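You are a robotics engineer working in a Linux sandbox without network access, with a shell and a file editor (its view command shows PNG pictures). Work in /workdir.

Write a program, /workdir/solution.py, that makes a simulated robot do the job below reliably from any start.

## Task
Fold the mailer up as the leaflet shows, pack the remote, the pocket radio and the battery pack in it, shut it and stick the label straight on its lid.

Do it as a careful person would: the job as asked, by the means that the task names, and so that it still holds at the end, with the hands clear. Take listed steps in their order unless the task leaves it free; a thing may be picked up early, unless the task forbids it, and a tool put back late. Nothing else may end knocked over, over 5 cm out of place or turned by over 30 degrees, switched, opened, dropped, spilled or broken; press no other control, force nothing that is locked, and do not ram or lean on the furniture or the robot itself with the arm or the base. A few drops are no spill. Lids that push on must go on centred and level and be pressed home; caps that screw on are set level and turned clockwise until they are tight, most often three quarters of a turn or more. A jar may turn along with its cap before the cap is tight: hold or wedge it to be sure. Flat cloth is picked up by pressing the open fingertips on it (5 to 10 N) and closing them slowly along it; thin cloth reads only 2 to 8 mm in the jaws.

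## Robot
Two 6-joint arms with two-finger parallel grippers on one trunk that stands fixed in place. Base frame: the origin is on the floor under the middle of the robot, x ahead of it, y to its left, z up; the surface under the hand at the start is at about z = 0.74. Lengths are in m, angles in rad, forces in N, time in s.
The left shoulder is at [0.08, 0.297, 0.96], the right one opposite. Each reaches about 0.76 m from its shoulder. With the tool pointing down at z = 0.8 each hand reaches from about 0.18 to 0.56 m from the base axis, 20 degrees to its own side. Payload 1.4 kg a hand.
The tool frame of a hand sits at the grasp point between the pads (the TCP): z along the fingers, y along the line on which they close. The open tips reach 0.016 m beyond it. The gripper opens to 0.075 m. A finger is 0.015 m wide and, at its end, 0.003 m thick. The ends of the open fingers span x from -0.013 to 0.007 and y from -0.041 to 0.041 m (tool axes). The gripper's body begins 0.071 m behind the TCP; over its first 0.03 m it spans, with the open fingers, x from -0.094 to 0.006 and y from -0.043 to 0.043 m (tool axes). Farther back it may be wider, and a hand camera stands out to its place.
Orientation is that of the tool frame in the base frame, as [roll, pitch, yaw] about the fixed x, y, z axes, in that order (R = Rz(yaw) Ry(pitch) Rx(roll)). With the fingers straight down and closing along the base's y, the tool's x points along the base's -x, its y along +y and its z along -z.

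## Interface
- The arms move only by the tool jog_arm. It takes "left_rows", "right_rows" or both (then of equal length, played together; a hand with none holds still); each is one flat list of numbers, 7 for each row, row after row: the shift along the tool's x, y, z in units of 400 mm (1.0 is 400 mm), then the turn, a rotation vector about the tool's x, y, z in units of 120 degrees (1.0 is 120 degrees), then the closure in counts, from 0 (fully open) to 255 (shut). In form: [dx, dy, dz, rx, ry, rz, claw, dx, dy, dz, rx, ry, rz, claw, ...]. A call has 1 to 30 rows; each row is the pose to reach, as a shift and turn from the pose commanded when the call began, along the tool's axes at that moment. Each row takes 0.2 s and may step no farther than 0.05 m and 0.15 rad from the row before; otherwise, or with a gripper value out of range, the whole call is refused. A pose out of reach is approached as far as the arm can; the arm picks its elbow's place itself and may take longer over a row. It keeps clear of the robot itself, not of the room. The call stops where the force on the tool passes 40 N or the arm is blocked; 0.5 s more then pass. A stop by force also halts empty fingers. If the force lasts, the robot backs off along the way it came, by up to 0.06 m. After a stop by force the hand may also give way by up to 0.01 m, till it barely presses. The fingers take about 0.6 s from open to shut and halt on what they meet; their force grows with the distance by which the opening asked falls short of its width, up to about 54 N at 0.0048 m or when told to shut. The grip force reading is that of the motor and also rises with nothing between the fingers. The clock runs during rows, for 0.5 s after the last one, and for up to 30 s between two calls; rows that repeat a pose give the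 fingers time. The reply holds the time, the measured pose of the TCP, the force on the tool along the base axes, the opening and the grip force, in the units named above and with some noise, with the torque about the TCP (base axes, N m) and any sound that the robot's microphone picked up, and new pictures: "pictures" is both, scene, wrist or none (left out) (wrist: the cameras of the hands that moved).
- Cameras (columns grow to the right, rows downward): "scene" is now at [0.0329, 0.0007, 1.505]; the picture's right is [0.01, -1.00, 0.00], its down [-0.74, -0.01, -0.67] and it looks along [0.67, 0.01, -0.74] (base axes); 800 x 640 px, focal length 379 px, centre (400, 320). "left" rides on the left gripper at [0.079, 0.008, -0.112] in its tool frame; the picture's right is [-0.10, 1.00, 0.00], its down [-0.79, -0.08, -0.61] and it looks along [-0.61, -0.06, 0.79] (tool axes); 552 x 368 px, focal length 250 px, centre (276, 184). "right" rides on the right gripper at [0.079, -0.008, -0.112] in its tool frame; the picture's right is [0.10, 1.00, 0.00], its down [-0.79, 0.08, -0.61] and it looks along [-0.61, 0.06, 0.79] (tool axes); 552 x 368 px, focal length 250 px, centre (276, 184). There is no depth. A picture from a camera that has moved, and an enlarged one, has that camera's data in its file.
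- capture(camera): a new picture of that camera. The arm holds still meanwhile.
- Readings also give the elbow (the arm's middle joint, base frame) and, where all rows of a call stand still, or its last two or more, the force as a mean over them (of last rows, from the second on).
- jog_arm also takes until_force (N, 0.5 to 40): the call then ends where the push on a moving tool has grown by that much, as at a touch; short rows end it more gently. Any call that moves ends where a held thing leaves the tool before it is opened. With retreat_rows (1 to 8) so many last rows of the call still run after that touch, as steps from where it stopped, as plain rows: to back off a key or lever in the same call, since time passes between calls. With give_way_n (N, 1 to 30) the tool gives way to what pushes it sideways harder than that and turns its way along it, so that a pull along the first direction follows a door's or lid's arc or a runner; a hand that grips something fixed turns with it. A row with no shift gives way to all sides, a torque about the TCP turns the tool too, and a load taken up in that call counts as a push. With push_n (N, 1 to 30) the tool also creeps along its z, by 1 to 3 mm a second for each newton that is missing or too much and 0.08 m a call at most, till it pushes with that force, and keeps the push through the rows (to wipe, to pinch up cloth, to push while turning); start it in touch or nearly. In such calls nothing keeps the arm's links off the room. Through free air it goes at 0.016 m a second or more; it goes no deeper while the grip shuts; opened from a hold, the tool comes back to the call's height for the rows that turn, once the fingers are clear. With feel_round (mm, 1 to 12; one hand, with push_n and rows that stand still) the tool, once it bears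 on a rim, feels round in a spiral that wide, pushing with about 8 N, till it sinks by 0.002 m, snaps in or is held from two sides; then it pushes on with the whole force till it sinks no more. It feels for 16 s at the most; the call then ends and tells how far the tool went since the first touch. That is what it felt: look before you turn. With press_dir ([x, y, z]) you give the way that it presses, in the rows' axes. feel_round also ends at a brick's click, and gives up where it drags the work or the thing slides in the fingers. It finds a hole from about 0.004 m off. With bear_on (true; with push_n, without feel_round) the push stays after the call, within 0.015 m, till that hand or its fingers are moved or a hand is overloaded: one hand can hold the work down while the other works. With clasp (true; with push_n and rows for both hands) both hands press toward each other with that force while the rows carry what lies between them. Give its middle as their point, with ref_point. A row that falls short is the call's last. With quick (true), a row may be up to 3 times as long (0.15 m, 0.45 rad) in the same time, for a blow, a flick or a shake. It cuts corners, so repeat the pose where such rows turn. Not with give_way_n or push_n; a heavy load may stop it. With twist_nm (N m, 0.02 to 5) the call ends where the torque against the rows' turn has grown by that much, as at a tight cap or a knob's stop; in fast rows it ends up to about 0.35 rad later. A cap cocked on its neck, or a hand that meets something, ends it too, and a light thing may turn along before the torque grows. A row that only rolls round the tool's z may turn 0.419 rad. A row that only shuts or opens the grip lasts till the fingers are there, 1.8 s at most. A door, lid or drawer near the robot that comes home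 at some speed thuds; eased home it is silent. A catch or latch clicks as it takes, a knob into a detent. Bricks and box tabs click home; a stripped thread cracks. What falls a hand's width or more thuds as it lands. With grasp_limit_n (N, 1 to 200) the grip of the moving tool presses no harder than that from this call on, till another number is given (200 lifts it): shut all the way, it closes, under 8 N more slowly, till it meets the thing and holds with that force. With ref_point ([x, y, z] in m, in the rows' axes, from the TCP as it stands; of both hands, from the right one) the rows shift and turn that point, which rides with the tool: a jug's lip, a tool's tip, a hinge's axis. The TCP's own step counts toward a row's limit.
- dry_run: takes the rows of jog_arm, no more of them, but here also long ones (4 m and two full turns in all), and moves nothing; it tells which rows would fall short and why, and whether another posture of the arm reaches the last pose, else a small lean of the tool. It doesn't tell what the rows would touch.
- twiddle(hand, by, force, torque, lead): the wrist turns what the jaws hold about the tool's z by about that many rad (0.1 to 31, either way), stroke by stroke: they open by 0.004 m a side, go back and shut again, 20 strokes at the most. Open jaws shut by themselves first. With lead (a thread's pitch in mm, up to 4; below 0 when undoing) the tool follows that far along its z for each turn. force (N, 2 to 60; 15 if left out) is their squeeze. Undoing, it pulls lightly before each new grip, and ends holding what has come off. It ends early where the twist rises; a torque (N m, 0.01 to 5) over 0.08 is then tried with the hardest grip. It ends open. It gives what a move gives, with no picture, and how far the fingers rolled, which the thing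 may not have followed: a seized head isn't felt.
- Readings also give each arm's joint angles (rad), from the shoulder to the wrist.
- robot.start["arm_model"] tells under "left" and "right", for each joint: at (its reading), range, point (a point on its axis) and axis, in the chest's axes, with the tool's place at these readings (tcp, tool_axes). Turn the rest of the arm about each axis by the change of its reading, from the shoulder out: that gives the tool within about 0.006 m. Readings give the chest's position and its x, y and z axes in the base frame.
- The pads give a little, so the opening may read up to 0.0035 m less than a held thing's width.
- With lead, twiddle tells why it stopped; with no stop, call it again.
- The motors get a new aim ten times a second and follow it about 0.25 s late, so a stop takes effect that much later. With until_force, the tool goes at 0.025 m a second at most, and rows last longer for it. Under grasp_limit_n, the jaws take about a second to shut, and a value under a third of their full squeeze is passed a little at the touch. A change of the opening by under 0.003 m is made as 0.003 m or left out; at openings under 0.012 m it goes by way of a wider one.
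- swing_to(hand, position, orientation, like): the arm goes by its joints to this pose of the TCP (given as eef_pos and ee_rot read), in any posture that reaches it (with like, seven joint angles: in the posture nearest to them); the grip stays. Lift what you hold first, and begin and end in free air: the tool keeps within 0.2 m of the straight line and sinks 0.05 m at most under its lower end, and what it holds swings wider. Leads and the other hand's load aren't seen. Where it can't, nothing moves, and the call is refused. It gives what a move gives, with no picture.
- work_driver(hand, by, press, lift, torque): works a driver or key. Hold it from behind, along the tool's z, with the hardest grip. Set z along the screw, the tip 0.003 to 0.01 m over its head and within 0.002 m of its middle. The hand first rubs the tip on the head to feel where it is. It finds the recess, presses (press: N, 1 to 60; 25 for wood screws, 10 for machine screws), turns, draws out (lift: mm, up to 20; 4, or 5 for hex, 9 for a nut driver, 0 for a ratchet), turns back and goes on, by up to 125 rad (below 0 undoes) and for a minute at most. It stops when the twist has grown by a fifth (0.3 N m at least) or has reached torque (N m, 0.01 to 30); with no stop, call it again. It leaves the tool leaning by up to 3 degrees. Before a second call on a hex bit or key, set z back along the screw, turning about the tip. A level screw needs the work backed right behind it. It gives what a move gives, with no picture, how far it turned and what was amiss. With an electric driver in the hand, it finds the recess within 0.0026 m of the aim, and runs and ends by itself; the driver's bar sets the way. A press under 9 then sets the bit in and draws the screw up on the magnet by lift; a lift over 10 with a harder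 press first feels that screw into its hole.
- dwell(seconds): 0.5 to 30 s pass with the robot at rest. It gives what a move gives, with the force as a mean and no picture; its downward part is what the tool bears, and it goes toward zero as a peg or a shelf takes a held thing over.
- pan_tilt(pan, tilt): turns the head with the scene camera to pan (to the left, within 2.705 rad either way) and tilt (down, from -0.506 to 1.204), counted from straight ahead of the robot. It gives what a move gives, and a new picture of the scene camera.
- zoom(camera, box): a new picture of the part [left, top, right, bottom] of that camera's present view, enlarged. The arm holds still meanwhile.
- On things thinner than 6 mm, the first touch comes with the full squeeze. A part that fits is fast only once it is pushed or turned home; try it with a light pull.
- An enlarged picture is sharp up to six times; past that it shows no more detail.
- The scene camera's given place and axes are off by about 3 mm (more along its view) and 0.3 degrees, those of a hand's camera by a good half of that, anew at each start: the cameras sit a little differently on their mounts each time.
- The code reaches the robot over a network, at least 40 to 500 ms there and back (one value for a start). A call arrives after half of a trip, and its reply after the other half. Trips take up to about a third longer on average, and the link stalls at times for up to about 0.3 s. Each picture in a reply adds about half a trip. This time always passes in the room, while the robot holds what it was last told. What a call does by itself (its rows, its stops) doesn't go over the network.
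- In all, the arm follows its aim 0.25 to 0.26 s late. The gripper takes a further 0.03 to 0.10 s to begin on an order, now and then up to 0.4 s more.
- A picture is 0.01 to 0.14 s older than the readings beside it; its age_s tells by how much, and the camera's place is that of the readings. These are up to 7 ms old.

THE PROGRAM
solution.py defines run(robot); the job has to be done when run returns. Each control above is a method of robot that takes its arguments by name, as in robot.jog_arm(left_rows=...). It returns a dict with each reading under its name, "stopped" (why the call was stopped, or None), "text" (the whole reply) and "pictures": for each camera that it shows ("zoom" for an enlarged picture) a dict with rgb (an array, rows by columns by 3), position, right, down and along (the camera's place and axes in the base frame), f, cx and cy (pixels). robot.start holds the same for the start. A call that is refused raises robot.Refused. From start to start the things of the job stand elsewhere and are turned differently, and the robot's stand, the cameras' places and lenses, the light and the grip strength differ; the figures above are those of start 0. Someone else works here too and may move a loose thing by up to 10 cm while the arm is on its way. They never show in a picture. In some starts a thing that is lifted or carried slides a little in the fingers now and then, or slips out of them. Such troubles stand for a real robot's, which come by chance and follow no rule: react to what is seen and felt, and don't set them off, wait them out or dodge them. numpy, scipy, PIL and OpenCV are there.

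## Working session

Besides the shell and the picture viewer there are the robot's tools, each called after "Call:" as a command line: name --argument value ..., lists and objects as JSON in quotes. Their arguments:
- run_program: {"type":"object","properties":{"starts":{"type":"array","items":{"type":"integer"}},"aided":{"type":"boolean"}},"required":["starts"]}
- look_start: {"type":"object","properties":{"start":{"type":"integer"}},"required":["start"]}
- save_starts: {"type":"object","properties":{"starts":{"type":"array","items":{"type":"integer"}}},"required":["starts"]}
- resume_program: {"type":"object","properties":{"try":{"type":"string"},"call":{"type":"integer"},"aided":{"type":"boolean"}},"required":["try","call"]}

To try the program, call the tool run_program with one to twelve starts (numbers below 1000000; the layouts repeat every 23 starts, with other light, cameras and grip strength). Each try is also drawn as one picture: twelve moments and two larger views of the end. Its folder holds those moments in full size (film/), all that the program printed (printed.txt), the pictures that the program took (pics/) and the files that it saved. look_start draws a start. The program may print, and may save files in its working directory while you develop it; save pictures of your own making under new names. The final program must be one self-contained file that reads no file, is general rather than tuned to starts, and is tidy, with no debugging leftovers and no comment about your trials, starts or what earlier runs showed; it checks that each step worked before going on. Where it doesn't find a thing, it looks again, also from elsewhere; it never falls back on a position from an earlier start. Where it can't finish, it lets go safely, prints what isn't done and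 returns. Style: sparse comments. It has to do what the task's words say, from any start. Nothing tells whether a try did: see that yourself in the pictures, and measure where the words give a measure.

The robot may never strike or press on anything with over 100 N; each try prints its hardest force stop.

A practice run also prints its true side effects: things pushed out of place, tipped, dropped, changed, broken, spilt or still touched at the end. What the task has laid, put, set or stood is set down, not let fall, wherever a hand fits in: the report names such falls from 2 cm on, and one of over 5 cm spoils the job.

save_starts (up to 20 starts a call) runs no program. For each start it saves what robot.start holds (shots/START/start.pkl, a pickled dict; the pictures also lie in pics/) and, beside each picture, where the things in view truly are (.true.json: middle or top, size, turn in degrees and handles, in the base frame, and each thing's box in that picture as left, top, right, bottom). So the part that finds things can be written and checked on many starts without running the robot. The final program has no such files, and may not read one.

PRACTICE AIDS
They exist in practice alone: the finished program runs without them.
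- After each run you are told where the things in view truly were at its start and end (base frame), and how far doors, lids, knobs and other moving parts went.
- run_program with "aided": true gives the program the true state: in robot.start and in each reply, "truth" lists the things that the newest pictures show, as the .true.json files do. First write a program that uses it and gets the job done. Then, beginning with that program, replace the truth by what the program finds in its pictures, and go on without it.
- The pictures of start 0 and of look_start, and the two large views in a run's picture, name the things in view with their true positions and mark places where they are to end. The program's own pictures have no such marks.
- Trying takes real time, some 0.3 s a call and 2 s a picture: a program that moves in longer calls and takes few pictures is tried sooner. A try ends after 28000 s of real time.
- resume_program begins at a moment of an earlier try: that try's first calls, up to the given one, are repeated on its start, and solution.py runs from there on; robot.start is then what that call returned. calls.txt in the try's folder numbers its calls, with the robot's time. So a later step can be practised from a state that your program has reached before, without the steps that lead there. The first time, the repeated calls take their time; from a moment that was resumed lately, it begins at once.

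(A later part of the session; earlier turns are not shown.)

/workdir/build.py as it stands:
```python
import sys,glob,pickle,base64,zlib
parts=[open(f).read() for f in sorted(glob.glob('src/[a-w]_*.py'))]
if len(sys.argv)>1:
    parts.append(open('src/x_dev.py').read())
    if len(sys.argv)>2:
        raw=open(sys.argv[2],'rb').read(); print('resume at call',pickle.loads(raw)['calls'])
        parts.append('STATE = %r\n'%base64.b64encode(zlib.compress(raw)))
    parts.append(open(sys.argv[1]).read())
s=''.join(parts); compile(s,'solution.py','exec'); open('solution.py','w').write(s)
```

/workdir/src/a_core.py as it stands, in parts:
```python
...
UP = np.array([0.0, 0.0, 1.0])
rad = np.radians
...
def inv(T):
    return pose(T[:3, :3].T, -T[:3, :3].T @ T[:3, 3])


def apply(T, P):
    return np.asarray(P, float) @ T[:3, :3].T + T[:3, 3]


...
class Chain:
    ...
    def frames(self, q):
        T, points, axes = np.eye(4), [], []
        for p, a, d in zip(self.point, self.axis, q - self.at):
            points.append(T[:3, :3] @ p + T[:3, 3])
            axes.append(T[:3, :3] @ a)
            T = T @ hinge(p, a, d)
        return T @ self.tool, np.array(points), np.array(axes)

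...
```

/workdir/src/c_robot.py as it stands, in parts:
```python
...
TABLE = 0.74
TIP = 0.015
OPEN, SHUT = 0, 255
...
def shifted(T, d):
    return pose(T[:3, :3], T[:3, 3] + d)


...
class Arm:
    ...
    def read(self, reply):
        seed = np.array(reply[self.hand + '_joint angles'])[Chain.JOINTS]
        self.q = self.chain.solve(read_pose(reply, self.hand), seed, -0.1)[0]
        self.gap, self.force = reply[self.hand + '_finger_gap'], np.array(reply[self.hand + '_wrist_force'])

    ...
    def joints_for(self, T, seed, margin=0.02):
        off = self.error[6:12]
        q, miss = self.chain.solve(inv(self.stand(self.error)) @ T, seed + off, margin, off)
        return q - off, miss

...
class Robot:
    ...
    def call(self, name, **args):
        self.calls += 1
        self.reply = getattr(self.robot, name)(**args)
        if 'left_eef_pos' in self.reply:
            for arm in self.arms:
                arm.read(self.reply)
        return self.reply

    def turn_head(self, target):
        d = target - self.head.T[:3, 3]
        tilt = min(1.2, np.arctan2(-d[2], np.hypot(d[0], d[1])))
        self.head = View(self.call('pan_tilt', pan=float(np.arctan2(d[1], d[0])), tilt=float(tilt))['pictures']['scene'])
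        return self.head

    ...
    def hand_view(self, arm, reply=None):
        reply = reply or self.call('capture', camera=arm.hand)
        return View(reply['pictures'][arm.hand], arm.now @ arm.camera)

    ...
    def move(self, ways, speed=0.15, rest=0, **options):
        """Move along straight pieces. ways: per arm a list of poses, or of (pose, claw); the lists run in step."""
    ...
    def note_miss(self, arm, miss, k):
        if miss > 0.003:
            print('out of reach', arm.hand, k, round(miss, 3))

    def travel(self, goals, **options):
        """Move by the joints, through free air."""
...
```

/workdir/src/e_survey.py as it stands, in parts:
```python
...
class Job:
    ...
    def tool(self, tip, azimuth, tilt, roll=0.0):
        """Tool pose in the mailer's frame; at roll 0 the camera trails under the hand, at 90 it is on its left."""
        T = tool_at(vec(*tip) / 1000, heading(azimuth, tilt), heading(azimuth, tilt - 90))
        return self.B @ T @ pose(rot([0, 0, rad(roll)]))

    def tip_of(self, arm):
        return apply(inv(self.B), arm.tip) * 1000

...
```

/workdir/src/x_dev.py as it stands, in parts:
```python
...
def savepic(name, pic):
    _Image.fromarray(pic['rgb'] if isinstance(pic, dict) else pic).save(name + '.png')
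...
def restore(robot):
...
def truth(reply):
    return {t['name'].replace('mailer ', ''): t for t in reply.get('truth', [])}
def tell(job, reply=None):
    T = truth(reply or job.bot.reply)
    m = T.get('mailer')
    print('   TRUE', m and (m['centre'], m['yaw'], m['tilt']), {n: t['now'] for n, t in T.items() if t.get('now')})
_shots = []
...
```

View /workdir/runs/006_start5/sheet.png

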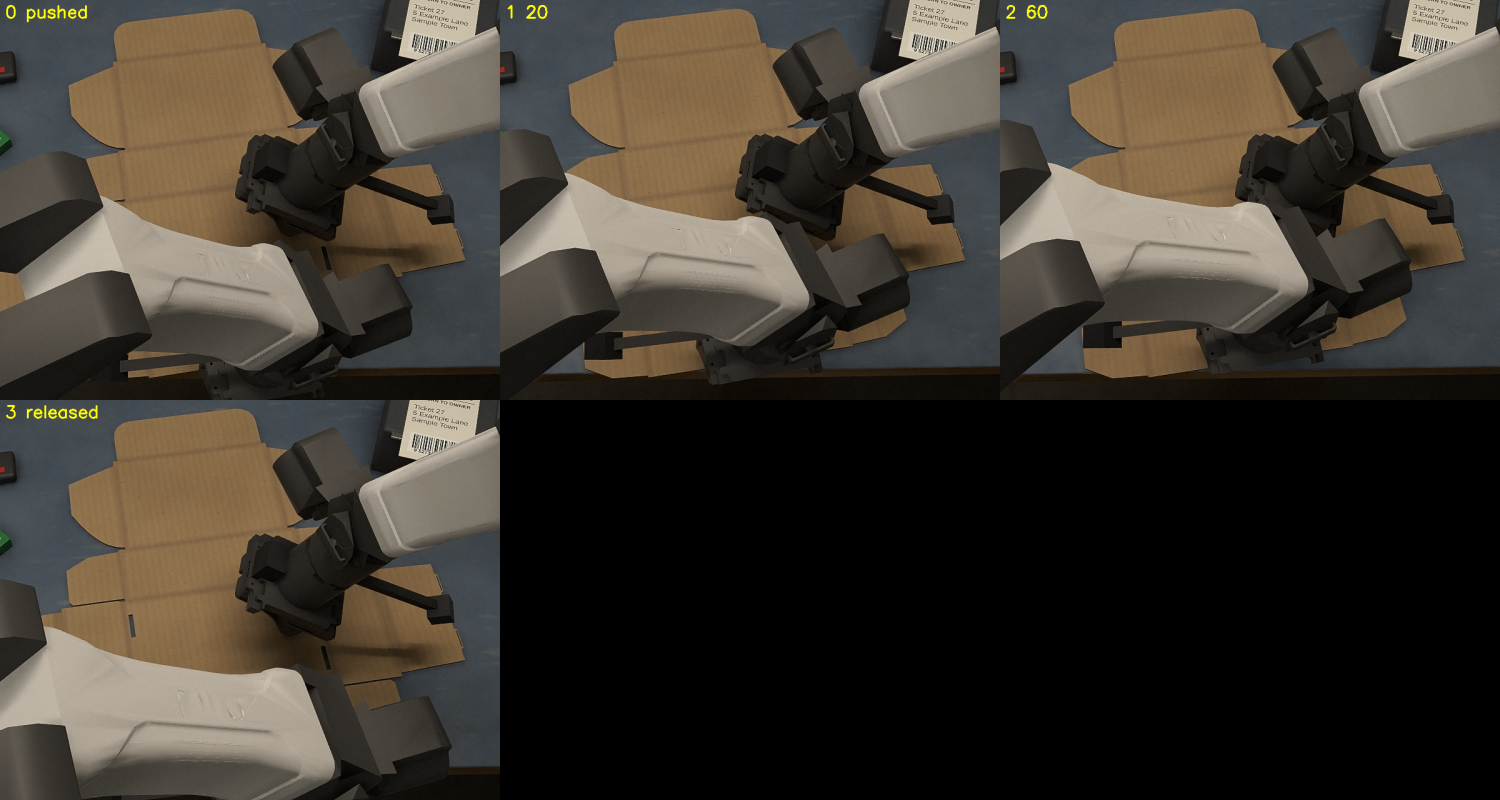

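```bash
cd /workdir; python3 - <<'EOF'
p='src/c_robot.py';s=open(p).read()
s=s.replace("TIP = 0.015","TIP = 0.016")
s=s.replace("""        if 'left_eef_pos' in self.reply:""","""        self.odd(name)
        if 'left_eef_pos' in self.reply:""")
s=s.replace("""    def turn_head(""","""    def odd(self, name):
        lines = [l for l in self.reply['text'].split('\\n') if l and not l.startswith(('clock', 'left_', 'right_', 'chest', 'head pan', 'left joints', 'right joints')) and 'cx and cy' not in l]
        if lines:
            print('  !', self.calls, name, lines)

    def swing(self, arm, T):
        q, miss = arm.joints_for(T, arm.chain.at)
        self.note_miss(arm, miss, -2)
        P = arm.chain.frames(q)[0]
        self.call('swing_to', hand=arm.hand, position=P[:3, 3].tolist(), orientation=Rotation.from_matrix(P[:3, :3]).as_euler('xyz').tolist(),
                  like=np.insert(q, 2, 0).tolist())
        arm.aim_q, arm.order, arm.lead = q, P, np.zeros(6)

    def turn_head(""")
open(p,'w').write(s)
EOF
cat >> src/x_dev.py <<'EOF'
def wsnap(job, arm, name, box=None):
    if box: v = job.bot.call('zoom', camera=arm.hand, box=box)['pictures']['zoom']['rgb']
    else: v = job.bot.hand_view(arm).rgb
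    print('SNAP', len(_shots), name); tell(job)
    im = np.zeros((400, 500, 3), np.uint8); im[:333] = cv2.resize(v, (500, 333), interpolation=cv2.INTER_AREA)
    cv2.putText(im, f'{len(_shots)} {name}', (8, 370), 0, 0.9, (255, 255, 0), 2)
    _shots.append(im)
    S = _shots + [0 * _shots[0]] * (-len(_shots) % 3)
    savepic('sheet', np.vstack([np.hstack(S[i:i + 3]) for i in range(0, len(S), 3)]))
def s1(job, a, tag=''):
    r = job.bot.reply; T = truth(r); m = T.get('mailer')
    print(tag, a.hand[0], job.tip_of(a).round(1), 'aim', (apply(inv(job.B) @ a.aim, [0, 0, TIP]) * 1e3).round(1), 'F', a.force, m and (m['centre'], m['yaw'], m['tilt']), {n: t['now'] for n, t in T.items() if t.get('now')})
EOF
cat > tmp/e5.py <<'EOF'
def run(robot):
    job=restore(robot)
    bot,L,R=job.bot,job.left,job.right
    hold=lambda z: job.tool((80,20,z),170,30,0)
    bot.travel({R:(hold(60),SHUT)}); s1(job,R,'jog')
    bot.swing(R,hold(50)); s1(job,R,'swing')
    bot.move({R:hold(12)}); s1(job,R,'down')
    bot.move({R:hold(-12)},speed=0.05); s1(job,R,'hold')
    f=lambda y,z,t=0,roll=90: job.tool((-70,y,z),90,t,roll)
    bot.travel({L:(f(-140,60),SHUT)}); s1(job,L,'jog')
    bot.swing(L,f(-140,50)); s1(job,L,'swing')
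    for name,t,roll,claw,dy in (('vertical shut',0,90,SHUT,0),('tilt50 open',55,90,OPEN,0),('vertical pad',0,90,OPEN,0)):
        def g(y,z):
            T=f(y,z,t,roll)
            if claw==OPEN:
                s=-np.sign(T[:3,1]@(job.B[:3,1]+UP))
                T=shifted(T,-s*0.0385*T[:3,1])
            return T
        print(name)
        zt=0 if name!='vertical pad' else 3
        bot.move({L:[(g(-142,40),claw),g(-142,8)]}); s1(job,L,'above')
        bot.move({L:g(-142,-3)},speed=0.03); s1(job,L,'down')
        bot.move({L:g(-120,-3)},speed=0.03); s1(job,L,'push')
        wsnap(job,L,name,[176,100,376,233])
        for a in (5,10,25):
            bot.move({L:g(-64-57*np.cos(rad(a)),57*np.sin(rad(a)))},speed=0.03); s1(job,L,a)
        wsnap(job,L,name+' up',[176,100,376,233])
        bot.move({L:g(-150,40)}); s1(job,L,'off')
EOF
python3 build.py tmp/e5.py runs/006_start5/ck_ready.pkl
```

```text
resume at call 21
```

Call:
resume_program --try "006_start5" --call 21 --aided true

```text
start 5: the program ran to its end; ended at 106 s after 33 calls; force stops 0; side effects: parcel is still touched; picture: runs/007_start5/film.png
truly, at the start (base frame, m): mailer middle [0.365, -0.052, 0.741], turned -82.0 degrees; remote middle [0.586, 0.256, 0.748], turned 99.0 degrees; mailer inside top [0.369, -0.051, 0.743], turned -82.0 degrees; pocket radio middle [0.322, 0.414, 0.749], turned 83.0 degrees; battery pack middle [0.488, 0.218, 0.748], turned -44.0 degrees; label middle [0.594, -0.294, 0.815], turned -107.0 degrees; mailer front wall middle [0.27, -0.065, 0.741], turned to 0.0 degrees (shut 90.0, open 0.0); mailer right front ear middle [0.289, -0.192, 0.741], turned to -0.0 degrees (shut 90.0, open 0.0); mailer right outer wall middle [0.384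, -0.186, 0.741], turned to 0.0 degrees (shut 90.0, open 0.0); mailer back wall middle [0.461, -0.038, 0.741], turned to -0.0 degrees (shut 90.0, open 0.0); mailer right wall top middle [0.389, -0.222, 0.741], turned to 0.0 degrees (shut 90.0, open 0.0); mailer left front ear middle [0.253, 0.062, 0.741], turned to -0.0 degrees (shut 90.0, open 0.0); mailer left outer wall middle [0.346, 0.083, 0.741], turned to 0.0 degrees (shut 90.0, open 0.0); mailer right back ear middle [0.477, -0.166, 0.741], turned to 0.0 degrees (shut 90.0, open 0.0); mailer right inner wall middle [0.394, -0.257, 0.741], turned to 0.0 degrees (shut 90.0, open 0.0); mailer left wall top middle [0.341, 0.119, 0.741], turned to 0.0 degrees (shut 90.0, open 0.0)
truly, at the end (base frame, m): mailer middle [0.367, -0.05, 0.741], turned -82.0 degrees; remote middle [0.586, 0.256, 0.748], turned 99.0 degrees; pocket radio middle [0.322, 0.414, 0.749], turned 83.0 degrees; battery pack middle [0.488, 0.218, 0.748], turned -44.0 degrees; label middle [0.594, -0.294, 0.815], turned -107.0 degrees; mailer right outer wall middle [0.384, -0.185, 0.742], turned to 0.0 degrees (shut 90.0, open 0.0); mailer right wall top middle [0.389, -0.221, 0.742], turned to -0.0 degrees (shut 90.0, open 0.0); mailer right back ear middle [0.478, -0.165, 0.742], turned to 0.0 degrees (shut 90.0, open 0.0); mailer left front ear middle [0.255, 0.065, 0.742], turned to 0.0 degrees (shut 90.0, open 0.0); mailer right front ear middle [0.289, -0.19, 0.742], turned to 0.0 degrees (shut 90.0, open 0.0); mailer back wall middle [0.463, -0.038, 0.741], turned to 0.0 degrees (shut 90.0, open 0.0); mailer right inner wall middle [0.394, -0.256, 0.742], turned to -0.0 degrees (shut 90.0, open 0.0); mailer front wall middle [0.271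, -0.063, 0.742], turned to 0.9 degrees (shut 90.0, open 0.0); mailer left outer wall middle [0.349, 0.085, 0.742], turned to 0.0 degrees (shut 90.0, open 0.0); mailer left wall top middle [0.344, 0.12, 0.742], turned to -0.0 degrees (shut 90.0, open 0.0); mailer right lid wing middle [0.573, -0.14, 0.742], turned to 0.0 degrees (shut 90.0, open 0.0)
truly, parts that move: mailer front wall turns from 90 (shut) to 0 (open) degrees: 0 at the start, 0 to 0.9 on the way, 0.9 at the end; mailer right front ear turns from 90 (shut) to 0 (open) degrees: -0 at the start, -0 to -0 on the way, 0 at the end; mailer right outer wall turns from 90 (shut) to 0 (open) degrees: 0 at the start, 0 to 0 on the way, 0 at the end; mailer back wall turns from 90 (shut) to 0 (open) degrees: -0 at the start, -0 to -0 on the way, 0 at the end; mailer right wall top turns from 90 (shut) to 0 (open) degrees: 0 at the start, 0 to 0 on the way, -0 at the end; mailer left front ear turns from 90 (shut) to 0 (open) degrees: -0 at the start, -0 to -0 on the way, 0 at the end; mailer left outer wall turns from 90 (shut) to 0 (open) degrees: 0 at the start, 0 to 0 on the way, 0 at the end; mailer right back ear turns from 90 (shut) to 0 (open) degrees: 0 at the start, 0 to 0 on the way, 0 at the end
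[0.367, -0.05, 0.741], -82.0, 0) {'front wall': 0.9}
  ! 41 jog_arm ['stops so far: 1']
5 l [-75.9 -99.6  46.8] aim [-70.  -98.7  36.5] F [ 0.1 -2.2 -1.5] ([0.367, -0.05, 0.741], -82.0, 0) {'front wall': 0.9}
  ! 42 jog_arm ['stops so far: 1']
10 l [-76.5 -96.3  51.6] aim [-70.  -98.1  41.4] F [-0.6 -0.9 -2.5] ([0.367, -0.05, 0.741], -82.0, 0) {'front wall': 0.9}
  ! 43 jog_arm ['stops so far: 1']
25 l [-78.  -86.3  61.7] aim [-70.  -93.6  55.6] F [-1.4  0.1 -2.2] ([0.367, -0.05, 0.741], -82.0, 0) {'front wall': 0.9}
SNAP 3 tilt50 open up
   TRUE ([0.367, -0.05, 0.741], -82.0, 0) {'front wall': 0.9}
  ! 45 jog_arm ['stops so far: 1']
off l [ -72.5 -110.4   93.7] aim [ -70.  -127.9   71.5] F [ 1.  -2.2 -3. ] ([0.367, -0.05, 0.741], -82.0, 0) {'front wall': 0.9}
vertical pad
  ! 46 jog_arm ['left hand out of reach, approached as far as the arm can: row 10 (row 10: the arm would meet the other arm; short by 0.003 m and 0.0 rad)', 'stops so far: 1']
above l [ -80.2 -108.6   39.1] aim [ -70.  -103.5    8. ] F [ 2.  -2.1  0.9] ([0.367, -0.05, 0.741], -82.0, 0) {'front wall': 0.9}
  ! 47 jog_arm ['left hand out of reach, approached as far as the arm can: row 1 (row 1: the arm would meet the other arm; short by 0.006 m and 0.0 rad)', 'stops so far: 1']
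down l [ -80.4 -108.5   39. ] aim [ -70.  -103.5   -3. ] F [0.1 0.3 0.9] ([0.367, -0.05, 0.741], -82.0, 0) {'front wall': 0.9}
  ! 48 jog_arm ['left hand out of reach, approached as far as the arm can: row 1 (row 1: the arm would meet the other arm; short by 0.008 m and 0.0 rad)', 'stops so far: 1']
push l [ -80.4 -108.5   39. ] aim [-70.1 -81.5  -3. ] F [ 0.  -1.3  0.4] ([0.367, -0.05, 0.741], -82.0, 0) {'front wall': 0.9}
SNAP 4 vertical pad
   TRUE ([0.367, -0.05, 0.741], -82.0, 0) {'front wall': 0.9}
  ! 50 jog_arm ['stops so far: 1']
5 l [ -79.1 -106.5   45.6] aim [-70.  -82.3   5. ] F [ 3.7 -5.5 -2.8] ([0.367, -0.05, 0.741], -82.0, 0) {'front wall': 0.9}
  ! 51 jog_arm ['stops so far: 1']
10 l [ -80.5 -104.7   48.7] aim [-70.  -81.6   9.9] F [-0.4 -0.3 -1. ] ([0.367, -0.05, 0.741], -82.0, 0) {'front wall': 0.9}
  ! 52 jog_arm ['stops so far: 1']
25 l [-79.1 -95.3  61.9] aim [-70.  -77.2  24.1] F [-4.4  4.3 -0.7] ([0.367, -0.05, 0.741], -82.0, 0) {'front wall': 0.9}
SNAP 5 vertical pad up
   TRUE ([0.367, -0.05, 0.741], -82.0, 0) {'front wall': 0.9}
  ! 54 jog_arm ['stops so far: 1']
off l [ -80.2 -119.9   89.1] aim [ -70.  -111.5   40. ] F [ 2.5 -0.5 -1.2] ([0.367, -0.05, 0.741], -82.0, 0) {'front wall': 0.9}
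```

```bash
cd /workdir; ls runs | tail -1; head -18 runs/007*/printed.txt
```

```text
007_start5
jog r [79.3 17.6 57.9] aim [80. 20. 60.] F [-0.9 -0.2  1. ] ([0.365, -0.052, 0.741], -82.0, 0) {}
swing r [80.  20.3 52.1] aim [80. 20. 50.] F [-1.2  0.6  0.9] ([0.365, -0.052, 0.741], -82.0, 0) {}
down r [80.5 18.  11.9] aim [80. 20. 12.] F [-0.6 -0.2  2.3] ([0.365, -0.052, 0.741], -82.0, 0) {}
hold r [79.5 16.6  4.8] aim [ 80.  20. -12.] F [-5.1 -3.8 16.9] ([0.365, -0.051, 0.741], -82.0, 0) {}
jog l [ -69.  -141.2   59.5] aim [ -70. -140.   60.] F [-0.9 -0.2  1.7] ([0.365, -0.051, 0.741], -82.0, 0) {}
swing l [ -68.8 -141.3   52.4] aim [ -70. -140.   50.] F [ 1.6 -2.2 -0.3] ([0.365, -0.051, 0.741], -82.0, 0) {}
vertical shut
above l [ -70.8 -144.1    7.6] aim [ -70. -142.    8.] F [ 0.5 -0.5  1.1] ([0.365, -0.051, 0.741], -82.0, 0) {}
down l [ -72.  -143.7   -3.2] aim [ -70. -142.   -3.] F [-2.5  5.3  1.3] ([0.365, -0.051, 0.741], -82.0, 0) {}
push l [ -71.2 -128.6   -3.1] aim [ -70. -120.   -3.] F [-1.1 -4.7  0.9] ([0.366, -0.051, 0.741], -82.0, 0) {}
SNAP 0 vertical shut
   TRUE ([0.366, -0.051, 0.741], -82.0, 0) {}
5 l [ -71.2 -127.8    2. ] aim [ -70.  -120.8    5. ] F [-1.9 -0.1 -1.6] ([0.367, -0.05, 0.741], -82.0, 0) {'front wall': 0.7}
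10 l [ -67.3 -120.2   10.8] aim [ -70.  -120.1    9.9] F [ 3.4 -5.4 -2.5] ([0.367, -0.05, 0.741], -82.0, 0) {'front wall': 0.9}
25 l [ -69.5 -116.9   24.1] aim [ -70.  -115.7   24.1] F [ 0.6 -2.  -1.5] ([0.367, -0.05, 0.741], -82.0, 0) {'front wall': 0.9}
SNAP 1 vertical shut up
   TRUE ([0.367, -0.05, 0.741], -82.0, 0) {'front wall': 0.9}
off l [ -70.8 -151.6   37.6] aim [ -70. -150.   40.] F [-0.7  2.7 -0.7] ([0.367, -0.05, 0.741], -82.0, 0) {'front wall': 0.9}
```

```bash
cd /workdir; sed -n 18,26p runs/007*/printed.txt
```

```text
off l [ -70.8 -151.6   37.6] aim [ -70. -150.   40.] F [-0.7  2.7 -0.7] ([0.367, -0.05, 0.741], -82.0, 0) {'front wall': 0.9}
tilt50 open
  ! 37 jog_arm ["left hand out of reach, approached as far as the arm can: row 5 (row 5: the arm would meet the robot's body; short by 0.002 m and 0.087 rad)", 'stops so far: 1', "stopped in row 6 (left hand): the arm was blocked (hand on the robot's body); the commanded pose is now the measured one"]
above l [ -69.8 -121.4   58.9] aim [ -69.8 -121.4   58.9] F [-0.1  0.3  0.1] ([0.367, -0.05, 0.741], -83.0, 0) {'front wall': 0.9}
  ! 38 jog_arm ["left hand out of reach, approached as far as the arm can: row 4 (row 4: the arm would meet the robot's body; short by 0.003 m and 0.052 rad)", 'stops so far: 1']
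down l [ -68.3 -104.1   64.9] aim [ -70.  -119.9   28.5] F [5.7 0.9 4. ] ([0.367, -0.05, 0.741], -82.0, 0) {'front wall': 0.9}
  ! 39 jog_arm ['stops so far: 1']
push l [ -72.9 -100.2   43.7] aim [-70.  -97.9  28.6] F [-2.3  2.3  2.1] ([0.367, -0.05, 0.741], -82.0, 0) {'front wall': 0.9}
SNAP 2 tilt50 open
```

View /workdir/runs/007_start5/sheet.png

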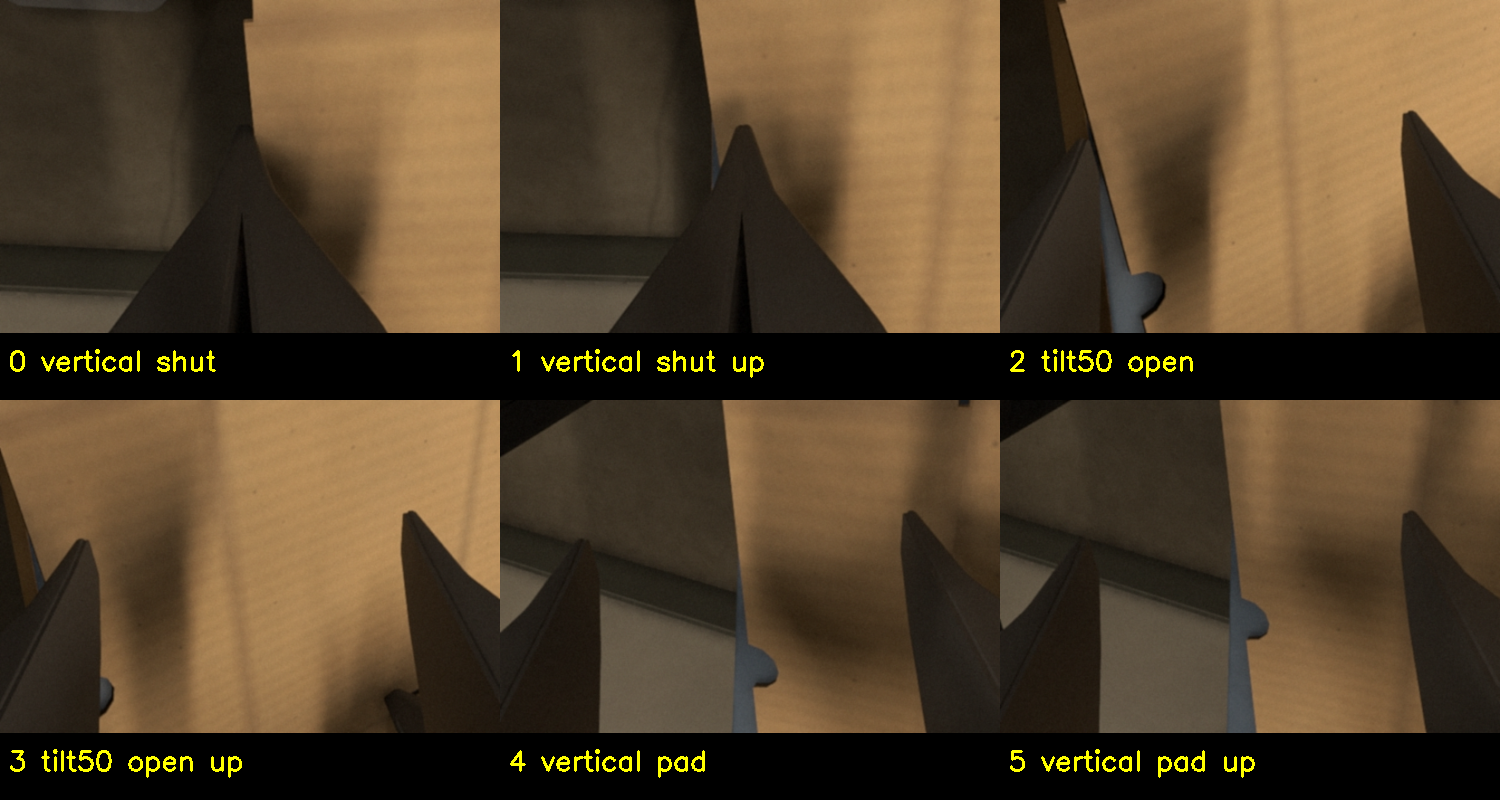

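```bash
cd /workdir; cat > tmp/e6.py <<'EOF'
def run(robot):
    job=restore(robot)
    bot,L,R=job.bot,job.left,job.right
    hold=lambda z: job.tool((50,0,z),175,38,0)
    bot.swing(R,hold(50)); bot.move({R:(hold(12),SHUT)})
    bot.move({R:hold(-12)},speed=0.05); s1(job,R,'hold')
    first=True
    for name,t,roll,claw in (('tilt60 shut',60,90,SHUT),('tilt60 open',60,90,OPEN),('pad',8,90,OPEN)):
        def g(x,z):
            T=job.tool((x,0,z),0,t,roll)
            if claw==OPEN:
                s=-np.sign(T[:3,1]@(job.B[:3,0]+UP))
                T=shifted(T,-s*0.0385*T[:3,1])
            return T
        print(name)
        if first: bot.swing(L,g(-255,50)); first=False
        bot.move({L:[(g(-255,30),claw),g(-255,8)]})
        bot.move({L:g(-255,-2)},speed=0.04); s1(job,L,'down')
        bot.move({L:g(-238,-2)},speed=0.04); s1(job,L,'touch')
        bot.move({L:g(-226,-2)},speed=0.04); s1(job,L,'push')
        for x,z in ((-225,5),(-222,12),(-215,25)):
            bot.move({L:g(x,z)},speed=0.04); s1(job,L,z)
        wsnap(job,L,name+' up')
        bot.move({L:g(-265,30)}); s1(job,L,'off')
    f=lambda a,r=48: job.tool((-80,-64-r*np.cos(rad(a)),r*np.sin(rad(a))),20,45,90)
    bot.move({L:[(job.tool((-255,-60,60),0,30,90),SHUT),job.tool((-120,-160,40),20,45,90),job.tool((-90,-150,-8),20,45,90),job.tool((-85,-127,-8),20,45,90)]}); s1(job,L,'under')
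    bot.move({L:job.tool((-80,-120,15),20,45,90)},speed=0.05); s1(job,L,'lift')
    wsnap(job,L,'lift')
    for a in (30,60,90,120):
        bot.move({L:[f(a-15),f(a)]},speed=0.08); s1(job,L,a)
        bot.move({L:[f(a-20),f(max(a-50,10))]},speed=0.08); s1(job,L,'back')
    wsnap(job,L,'end')
    bot.call('dwell',seconds=5); s1(job,L,'later')
EOF
python3 build.py tmp/e6.py runs/006_start5/ck_ready.pkl
```

```text
resume at call 21
```

Call:
resume_program --try "006_start5" --call 21 --aided true

```text
start 5: the program ran to its end; ended at 179 s after 44 calls; force stops 6, the hardest at 53 N; side effects: parcel is still touched; picture: runs/008_start5/film.png
truly, at the start (base frame, m): mailer middle [0.365, -0.052, 0.741], turned -82.0 degrees; remote middle [0.586, 0.256, 0.748], turned 99.0 degrees; mailer inside top [0.369, -0.051, 0.743], turned -82.0 degrees; pocket radio middle [0.322, 0.414, 0.749], turned 83.0 degrees; battery pack middle [0.488, 0.218, 0.748], turned -44.0 degrees; label middle [0.594, -0.294, 0.815], turned -107.0 degrees; mailer front wall middle [0.27, -0.065, 0.741], turned to 0.0 degrees (shut 90.0, open 0.0); mailer right front ear middle [0.289, -0.192, 0.741], turned to -0.0 degrees (shut 90.0, open 0.0); mailer right outer wall middle [0.384, -0.186, 0.741], turned to 0.0 degrees (shut 90.0, open 0.0); mailer back wall middle [0.461, -0.038, 0.741], turned to -0.0 degrees (shut 90.0, open 0.0); mailer right wall top middle [0.389, -0.222, 0.741], turned to 0.0 degrees (shut 90.0, open 0.0); mailer left front ear middle [0.253, 0.062, 0.741], turned to -0.0 degrees (shut 90.0, open 0.0); mailer left outer wall middle [0.346, 0.083, 0.741], turned to 0.0 degrees (shut 90.0, open 0.0); mailer right back ear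 middle [0.477, -0.166, 0.741], turned to 0.0 degrees (shut 90.0, open 0.0); mailer right inner wall middle [0.394, -0.257, 0.741], turned to 0.0 degrees (shut 90.0, open 0.0); mailer left wall top middle [0.341, 0.119, 0.741], turned to 0.0 degrees (shut 90.0, open 0.0)
truly, at the end (base frame, m): mailer middle [0.368, -0.057, 0.742], turned -80.0 degrees; remote middle [0.586, 0.256, 0.748], turned 99.0 degrees; mailer inside top [0.372, -0.057, 0.743], turned -80.0 degrees; pocket radio middle [0.332, 0.411, 0.749], turned 81.0 degrees; battery pack middle [0.488, 0.218, 0.748], turned -44.0 degrees; label middle [0.594, -0.294, 0.815], turned -107.0 degrees; mailer right outer wall middle [0.391, -0.191, 0.742], turned to 0.0 degrees (shut 90.0, open 0.0); mailer front wall middle [0.273, -0.074, 0.742], turned to 0.0 degrees (shut 90.0, open 0.0); mailer back wall middle [0.463, -0.041, 0.742], turned to -0.0 degrees (shut 90.0, open 0.0); mailer right front ear middle [0.296, -0.2, 0.742], turned to 0.0 degrees (shut 90.0, open 0.0); mailer right wall top middle [0.397, -0.227, 0.742], turned to -0.0 degrees (shut 90.0, open 0.0); mailer right back ear middle [0.484, -0.168, 0.742], turned to 0.0 degrees (shut 90.0, open 0.0); mailer left inner wall middle [0.332, 0.147, 0.742], turned to -0.0 degrees (shut 90.0, open 0.0); mailer left wall top middle [0.338, 0.112, 0.742], turned to -0.0 degrees (shut 90.0, open 0.0); mailer right inner wall middle [0.403, -0.261, 0.742], turned to -0.0 degrees (shut 90.0, open 0.0); mailer left front ear middle [0.252, 0.053, 0.742], turned to -0.0 degrees (shut 90.0, open 0.0)
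truly, parts that move: mailer front wall turns from 90 (shut) to 0 (open) degrees: 0 at the start, 0 to 0.1 on the way, 0 at the end; mailer right front ear turns from 90 (shut) to 0 (open) degrees: -0 at the start, -0 to -0 on the way, 0 at the end; mailer right outer wall turns from 90 (shut) to 0 (open) degrees: 0 at the start, 0 to 0 on the way, 0 at the end; mailer back wall turns from 90 (shut) to 0 (open) degrees: -0 at the start, -0 to -0 on the way, -0 at the end; mailer right wall top turns from 90 (shut) to 0 (open) degrees: 0 at the start, 0 to 0 on the way, -0 at the end; mailer left front ear turns from 90 (shut) to 0 (open) degrees: -0 at the start, -0 to -0 on the way, -0 at the end; mailer left outer wall turns from 90 (shut) to 0 (open) degrees: 0 at the start, 0 to 0.1 on the way, 0 at the end; mailer right back ear turns from 90 (shut) to 0 (open) degrees: 0 at the start, 0 to 0 on the way, 0 at the end
aim [ -85. -127.   -8.] F [ 3.8  1.8 -0.1] ([0.368, -0.057, 0.742], -80.0, 0) {}
  ! 54 jog_arm ['stops so far: 6, the hardest at 53 N']
lift l [-265.8  -64.8   64.3] aim [ -80. -120.   15.] F [-3.9 -1.3 -0.9] ([0.368, -0.057, 0.742], -80.0, 0) {}
  ! 55 capture ['taken']
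SNAP 3 lift
   TRUE ([0.368, -0.057, 0.742], -80.0, 0) {}
  ! 56 jog_arm ['left hand out of reach, approached as far as the arm can: row 1 (row 1: joint 6 at its end (1 is at the shoulder); short by 0.005 m and 0.0 rad)', 'stops so far: 6, the hardest at 53 N']
30 l [-268.3  -62.4   59.5] aim [ -80.  -105.6   24. ] F [-0.2 -0.9  1.4] ([0.368, -0.057, 0.742], -80.0, 0) {}
  ! 57 jog_arm ['stops so far: 6, the hardest at 53 N']
back l [-267.4  -74.4   46.9] aim [ -80.  -111.3    8.3] F [0.2 0.4 0.6] ([0.368, -0.057, 0.742], -80.0, 0) {}
  ! 58 jog_arm ['left hand out of reach, approached as far as the arm can: row 3 (row 3: joint 6 at its end (1 is at the shoulder); short by 0.014 m and 0.0 rad)', 'stops so far: 6, the hardest at 53 N']
60 l [-265.5  -51.8   64.4] aim [-80.  -88.   41.6] F [-1.3 -0.8 -0.3] ([0.368, -0.057, 0.742], -80.0, 0) {}
  ! 59 jog_arm ['stops so far: 6, the hardest at 53 N']
back l [-265.   -90.6   45.5] aim [ -80.  -111.3    8.3] F [2.6 1.9 0. ] ([0.368, -0.057, 0.742], -80.0, 0) {}
  ! 60 jog_arm ['left hand out of reach, approached as far as the arm can: row 4 (row 4: joint 6 at its end (1 is at the shoulder); short by 0.012 m and 0.0 rad)', 'stops so far: 6, the hardest at 53 N']
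90 l [-267.5  -49.5   60.6] aim [-80. -64.  48.] F [-2.6 -1.   0.9] ([0.368, -0.057, 0.742], -80.0, 0) {}
  ! 61 jog_arm ['stops so far: 6, the hardest at 53 N']
back l [-260.   -92.3   59.6] aim [ -80.  -100.8   30.9] F [ 3.3 -0.4 -1.1] ([0.368, -0.057, 0.742], -80.0, 0) {}
  ! 62 jog_arm ['left hand out of reach, approached as far as the arm can: row 4 (row 4: joint 6 at its end (1 is at the shoulder); short by 0.007 m and 0.0 rad)', 'stops so far: 6, the hardest at 53 N']
120 l [-267.3  -46.8   55.6] aim [-80.  -40.   41.6] F [-1.2 -0.4  0.6] ([0.368, -0.057, 0.742], -80.0, 0) {}
  ! 63 jog_arm ['stops so far: 6, the hardest at 53 N']
back l [-252.4  -76.7   79.7] aim [-80.  -80.4  45.1] F [ 4.1  0.9 -0.6] ([0.368, -0.057, 0.742], -80.0, 0) {}
  ! 64 capture ['taken']
SNAP 4 end
   TRUE ([0.368, -0.057, 0.742], -80.0, 0) {}
  ! 65 dwell ['stops so far: 6, the hardest at 53 N']
later l [-252.4  -77.    79.6] aim [-80.  -80.4  45.1] F [1.1 0.4 0.5] ([0.368, -0.057, 0.742], -80.0, 0) {}
```

```bash
cd /workdir; grep -v -e SNAP -e TRUE runs/008*/printed.txt | head -26 | cut -c1-220
```

```text
hold r [48.4 -2.1  5.5] aim [ 50.  -0. -12.] F [-3.2 -4.5 15.2] ([0.366, -0.05, 0.741], -82.0, 0) {'front wall': 0.1}
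tilt60 shut
out of reach left -2 0.245
out of reach left 0 0.022
out of reach left 0 0.045
out of reach left 0 0.067
out of reach left 0 0.089
out of reach left 0 0.112
out of reach left 0 0.134
out of reach left 0 0.156
out of reach left 0 0.178
out of reach left 0 0.201
out of reach left 0 0.223
out of reach left 0 0.245
out of reach left 1 0.022
out of reach left 1 0.045
out of reach left 1 0.067
out of reach left 1 0.089
out of reach left 1 0.111
out of reach left 1 0.134
out of reach left 1 0.156
out of reach left 1 0.178
out of reach left 1 0.201
out of reach left 1 0.223
out of reach left 1 0.245
out of reach left 0 0.01
```

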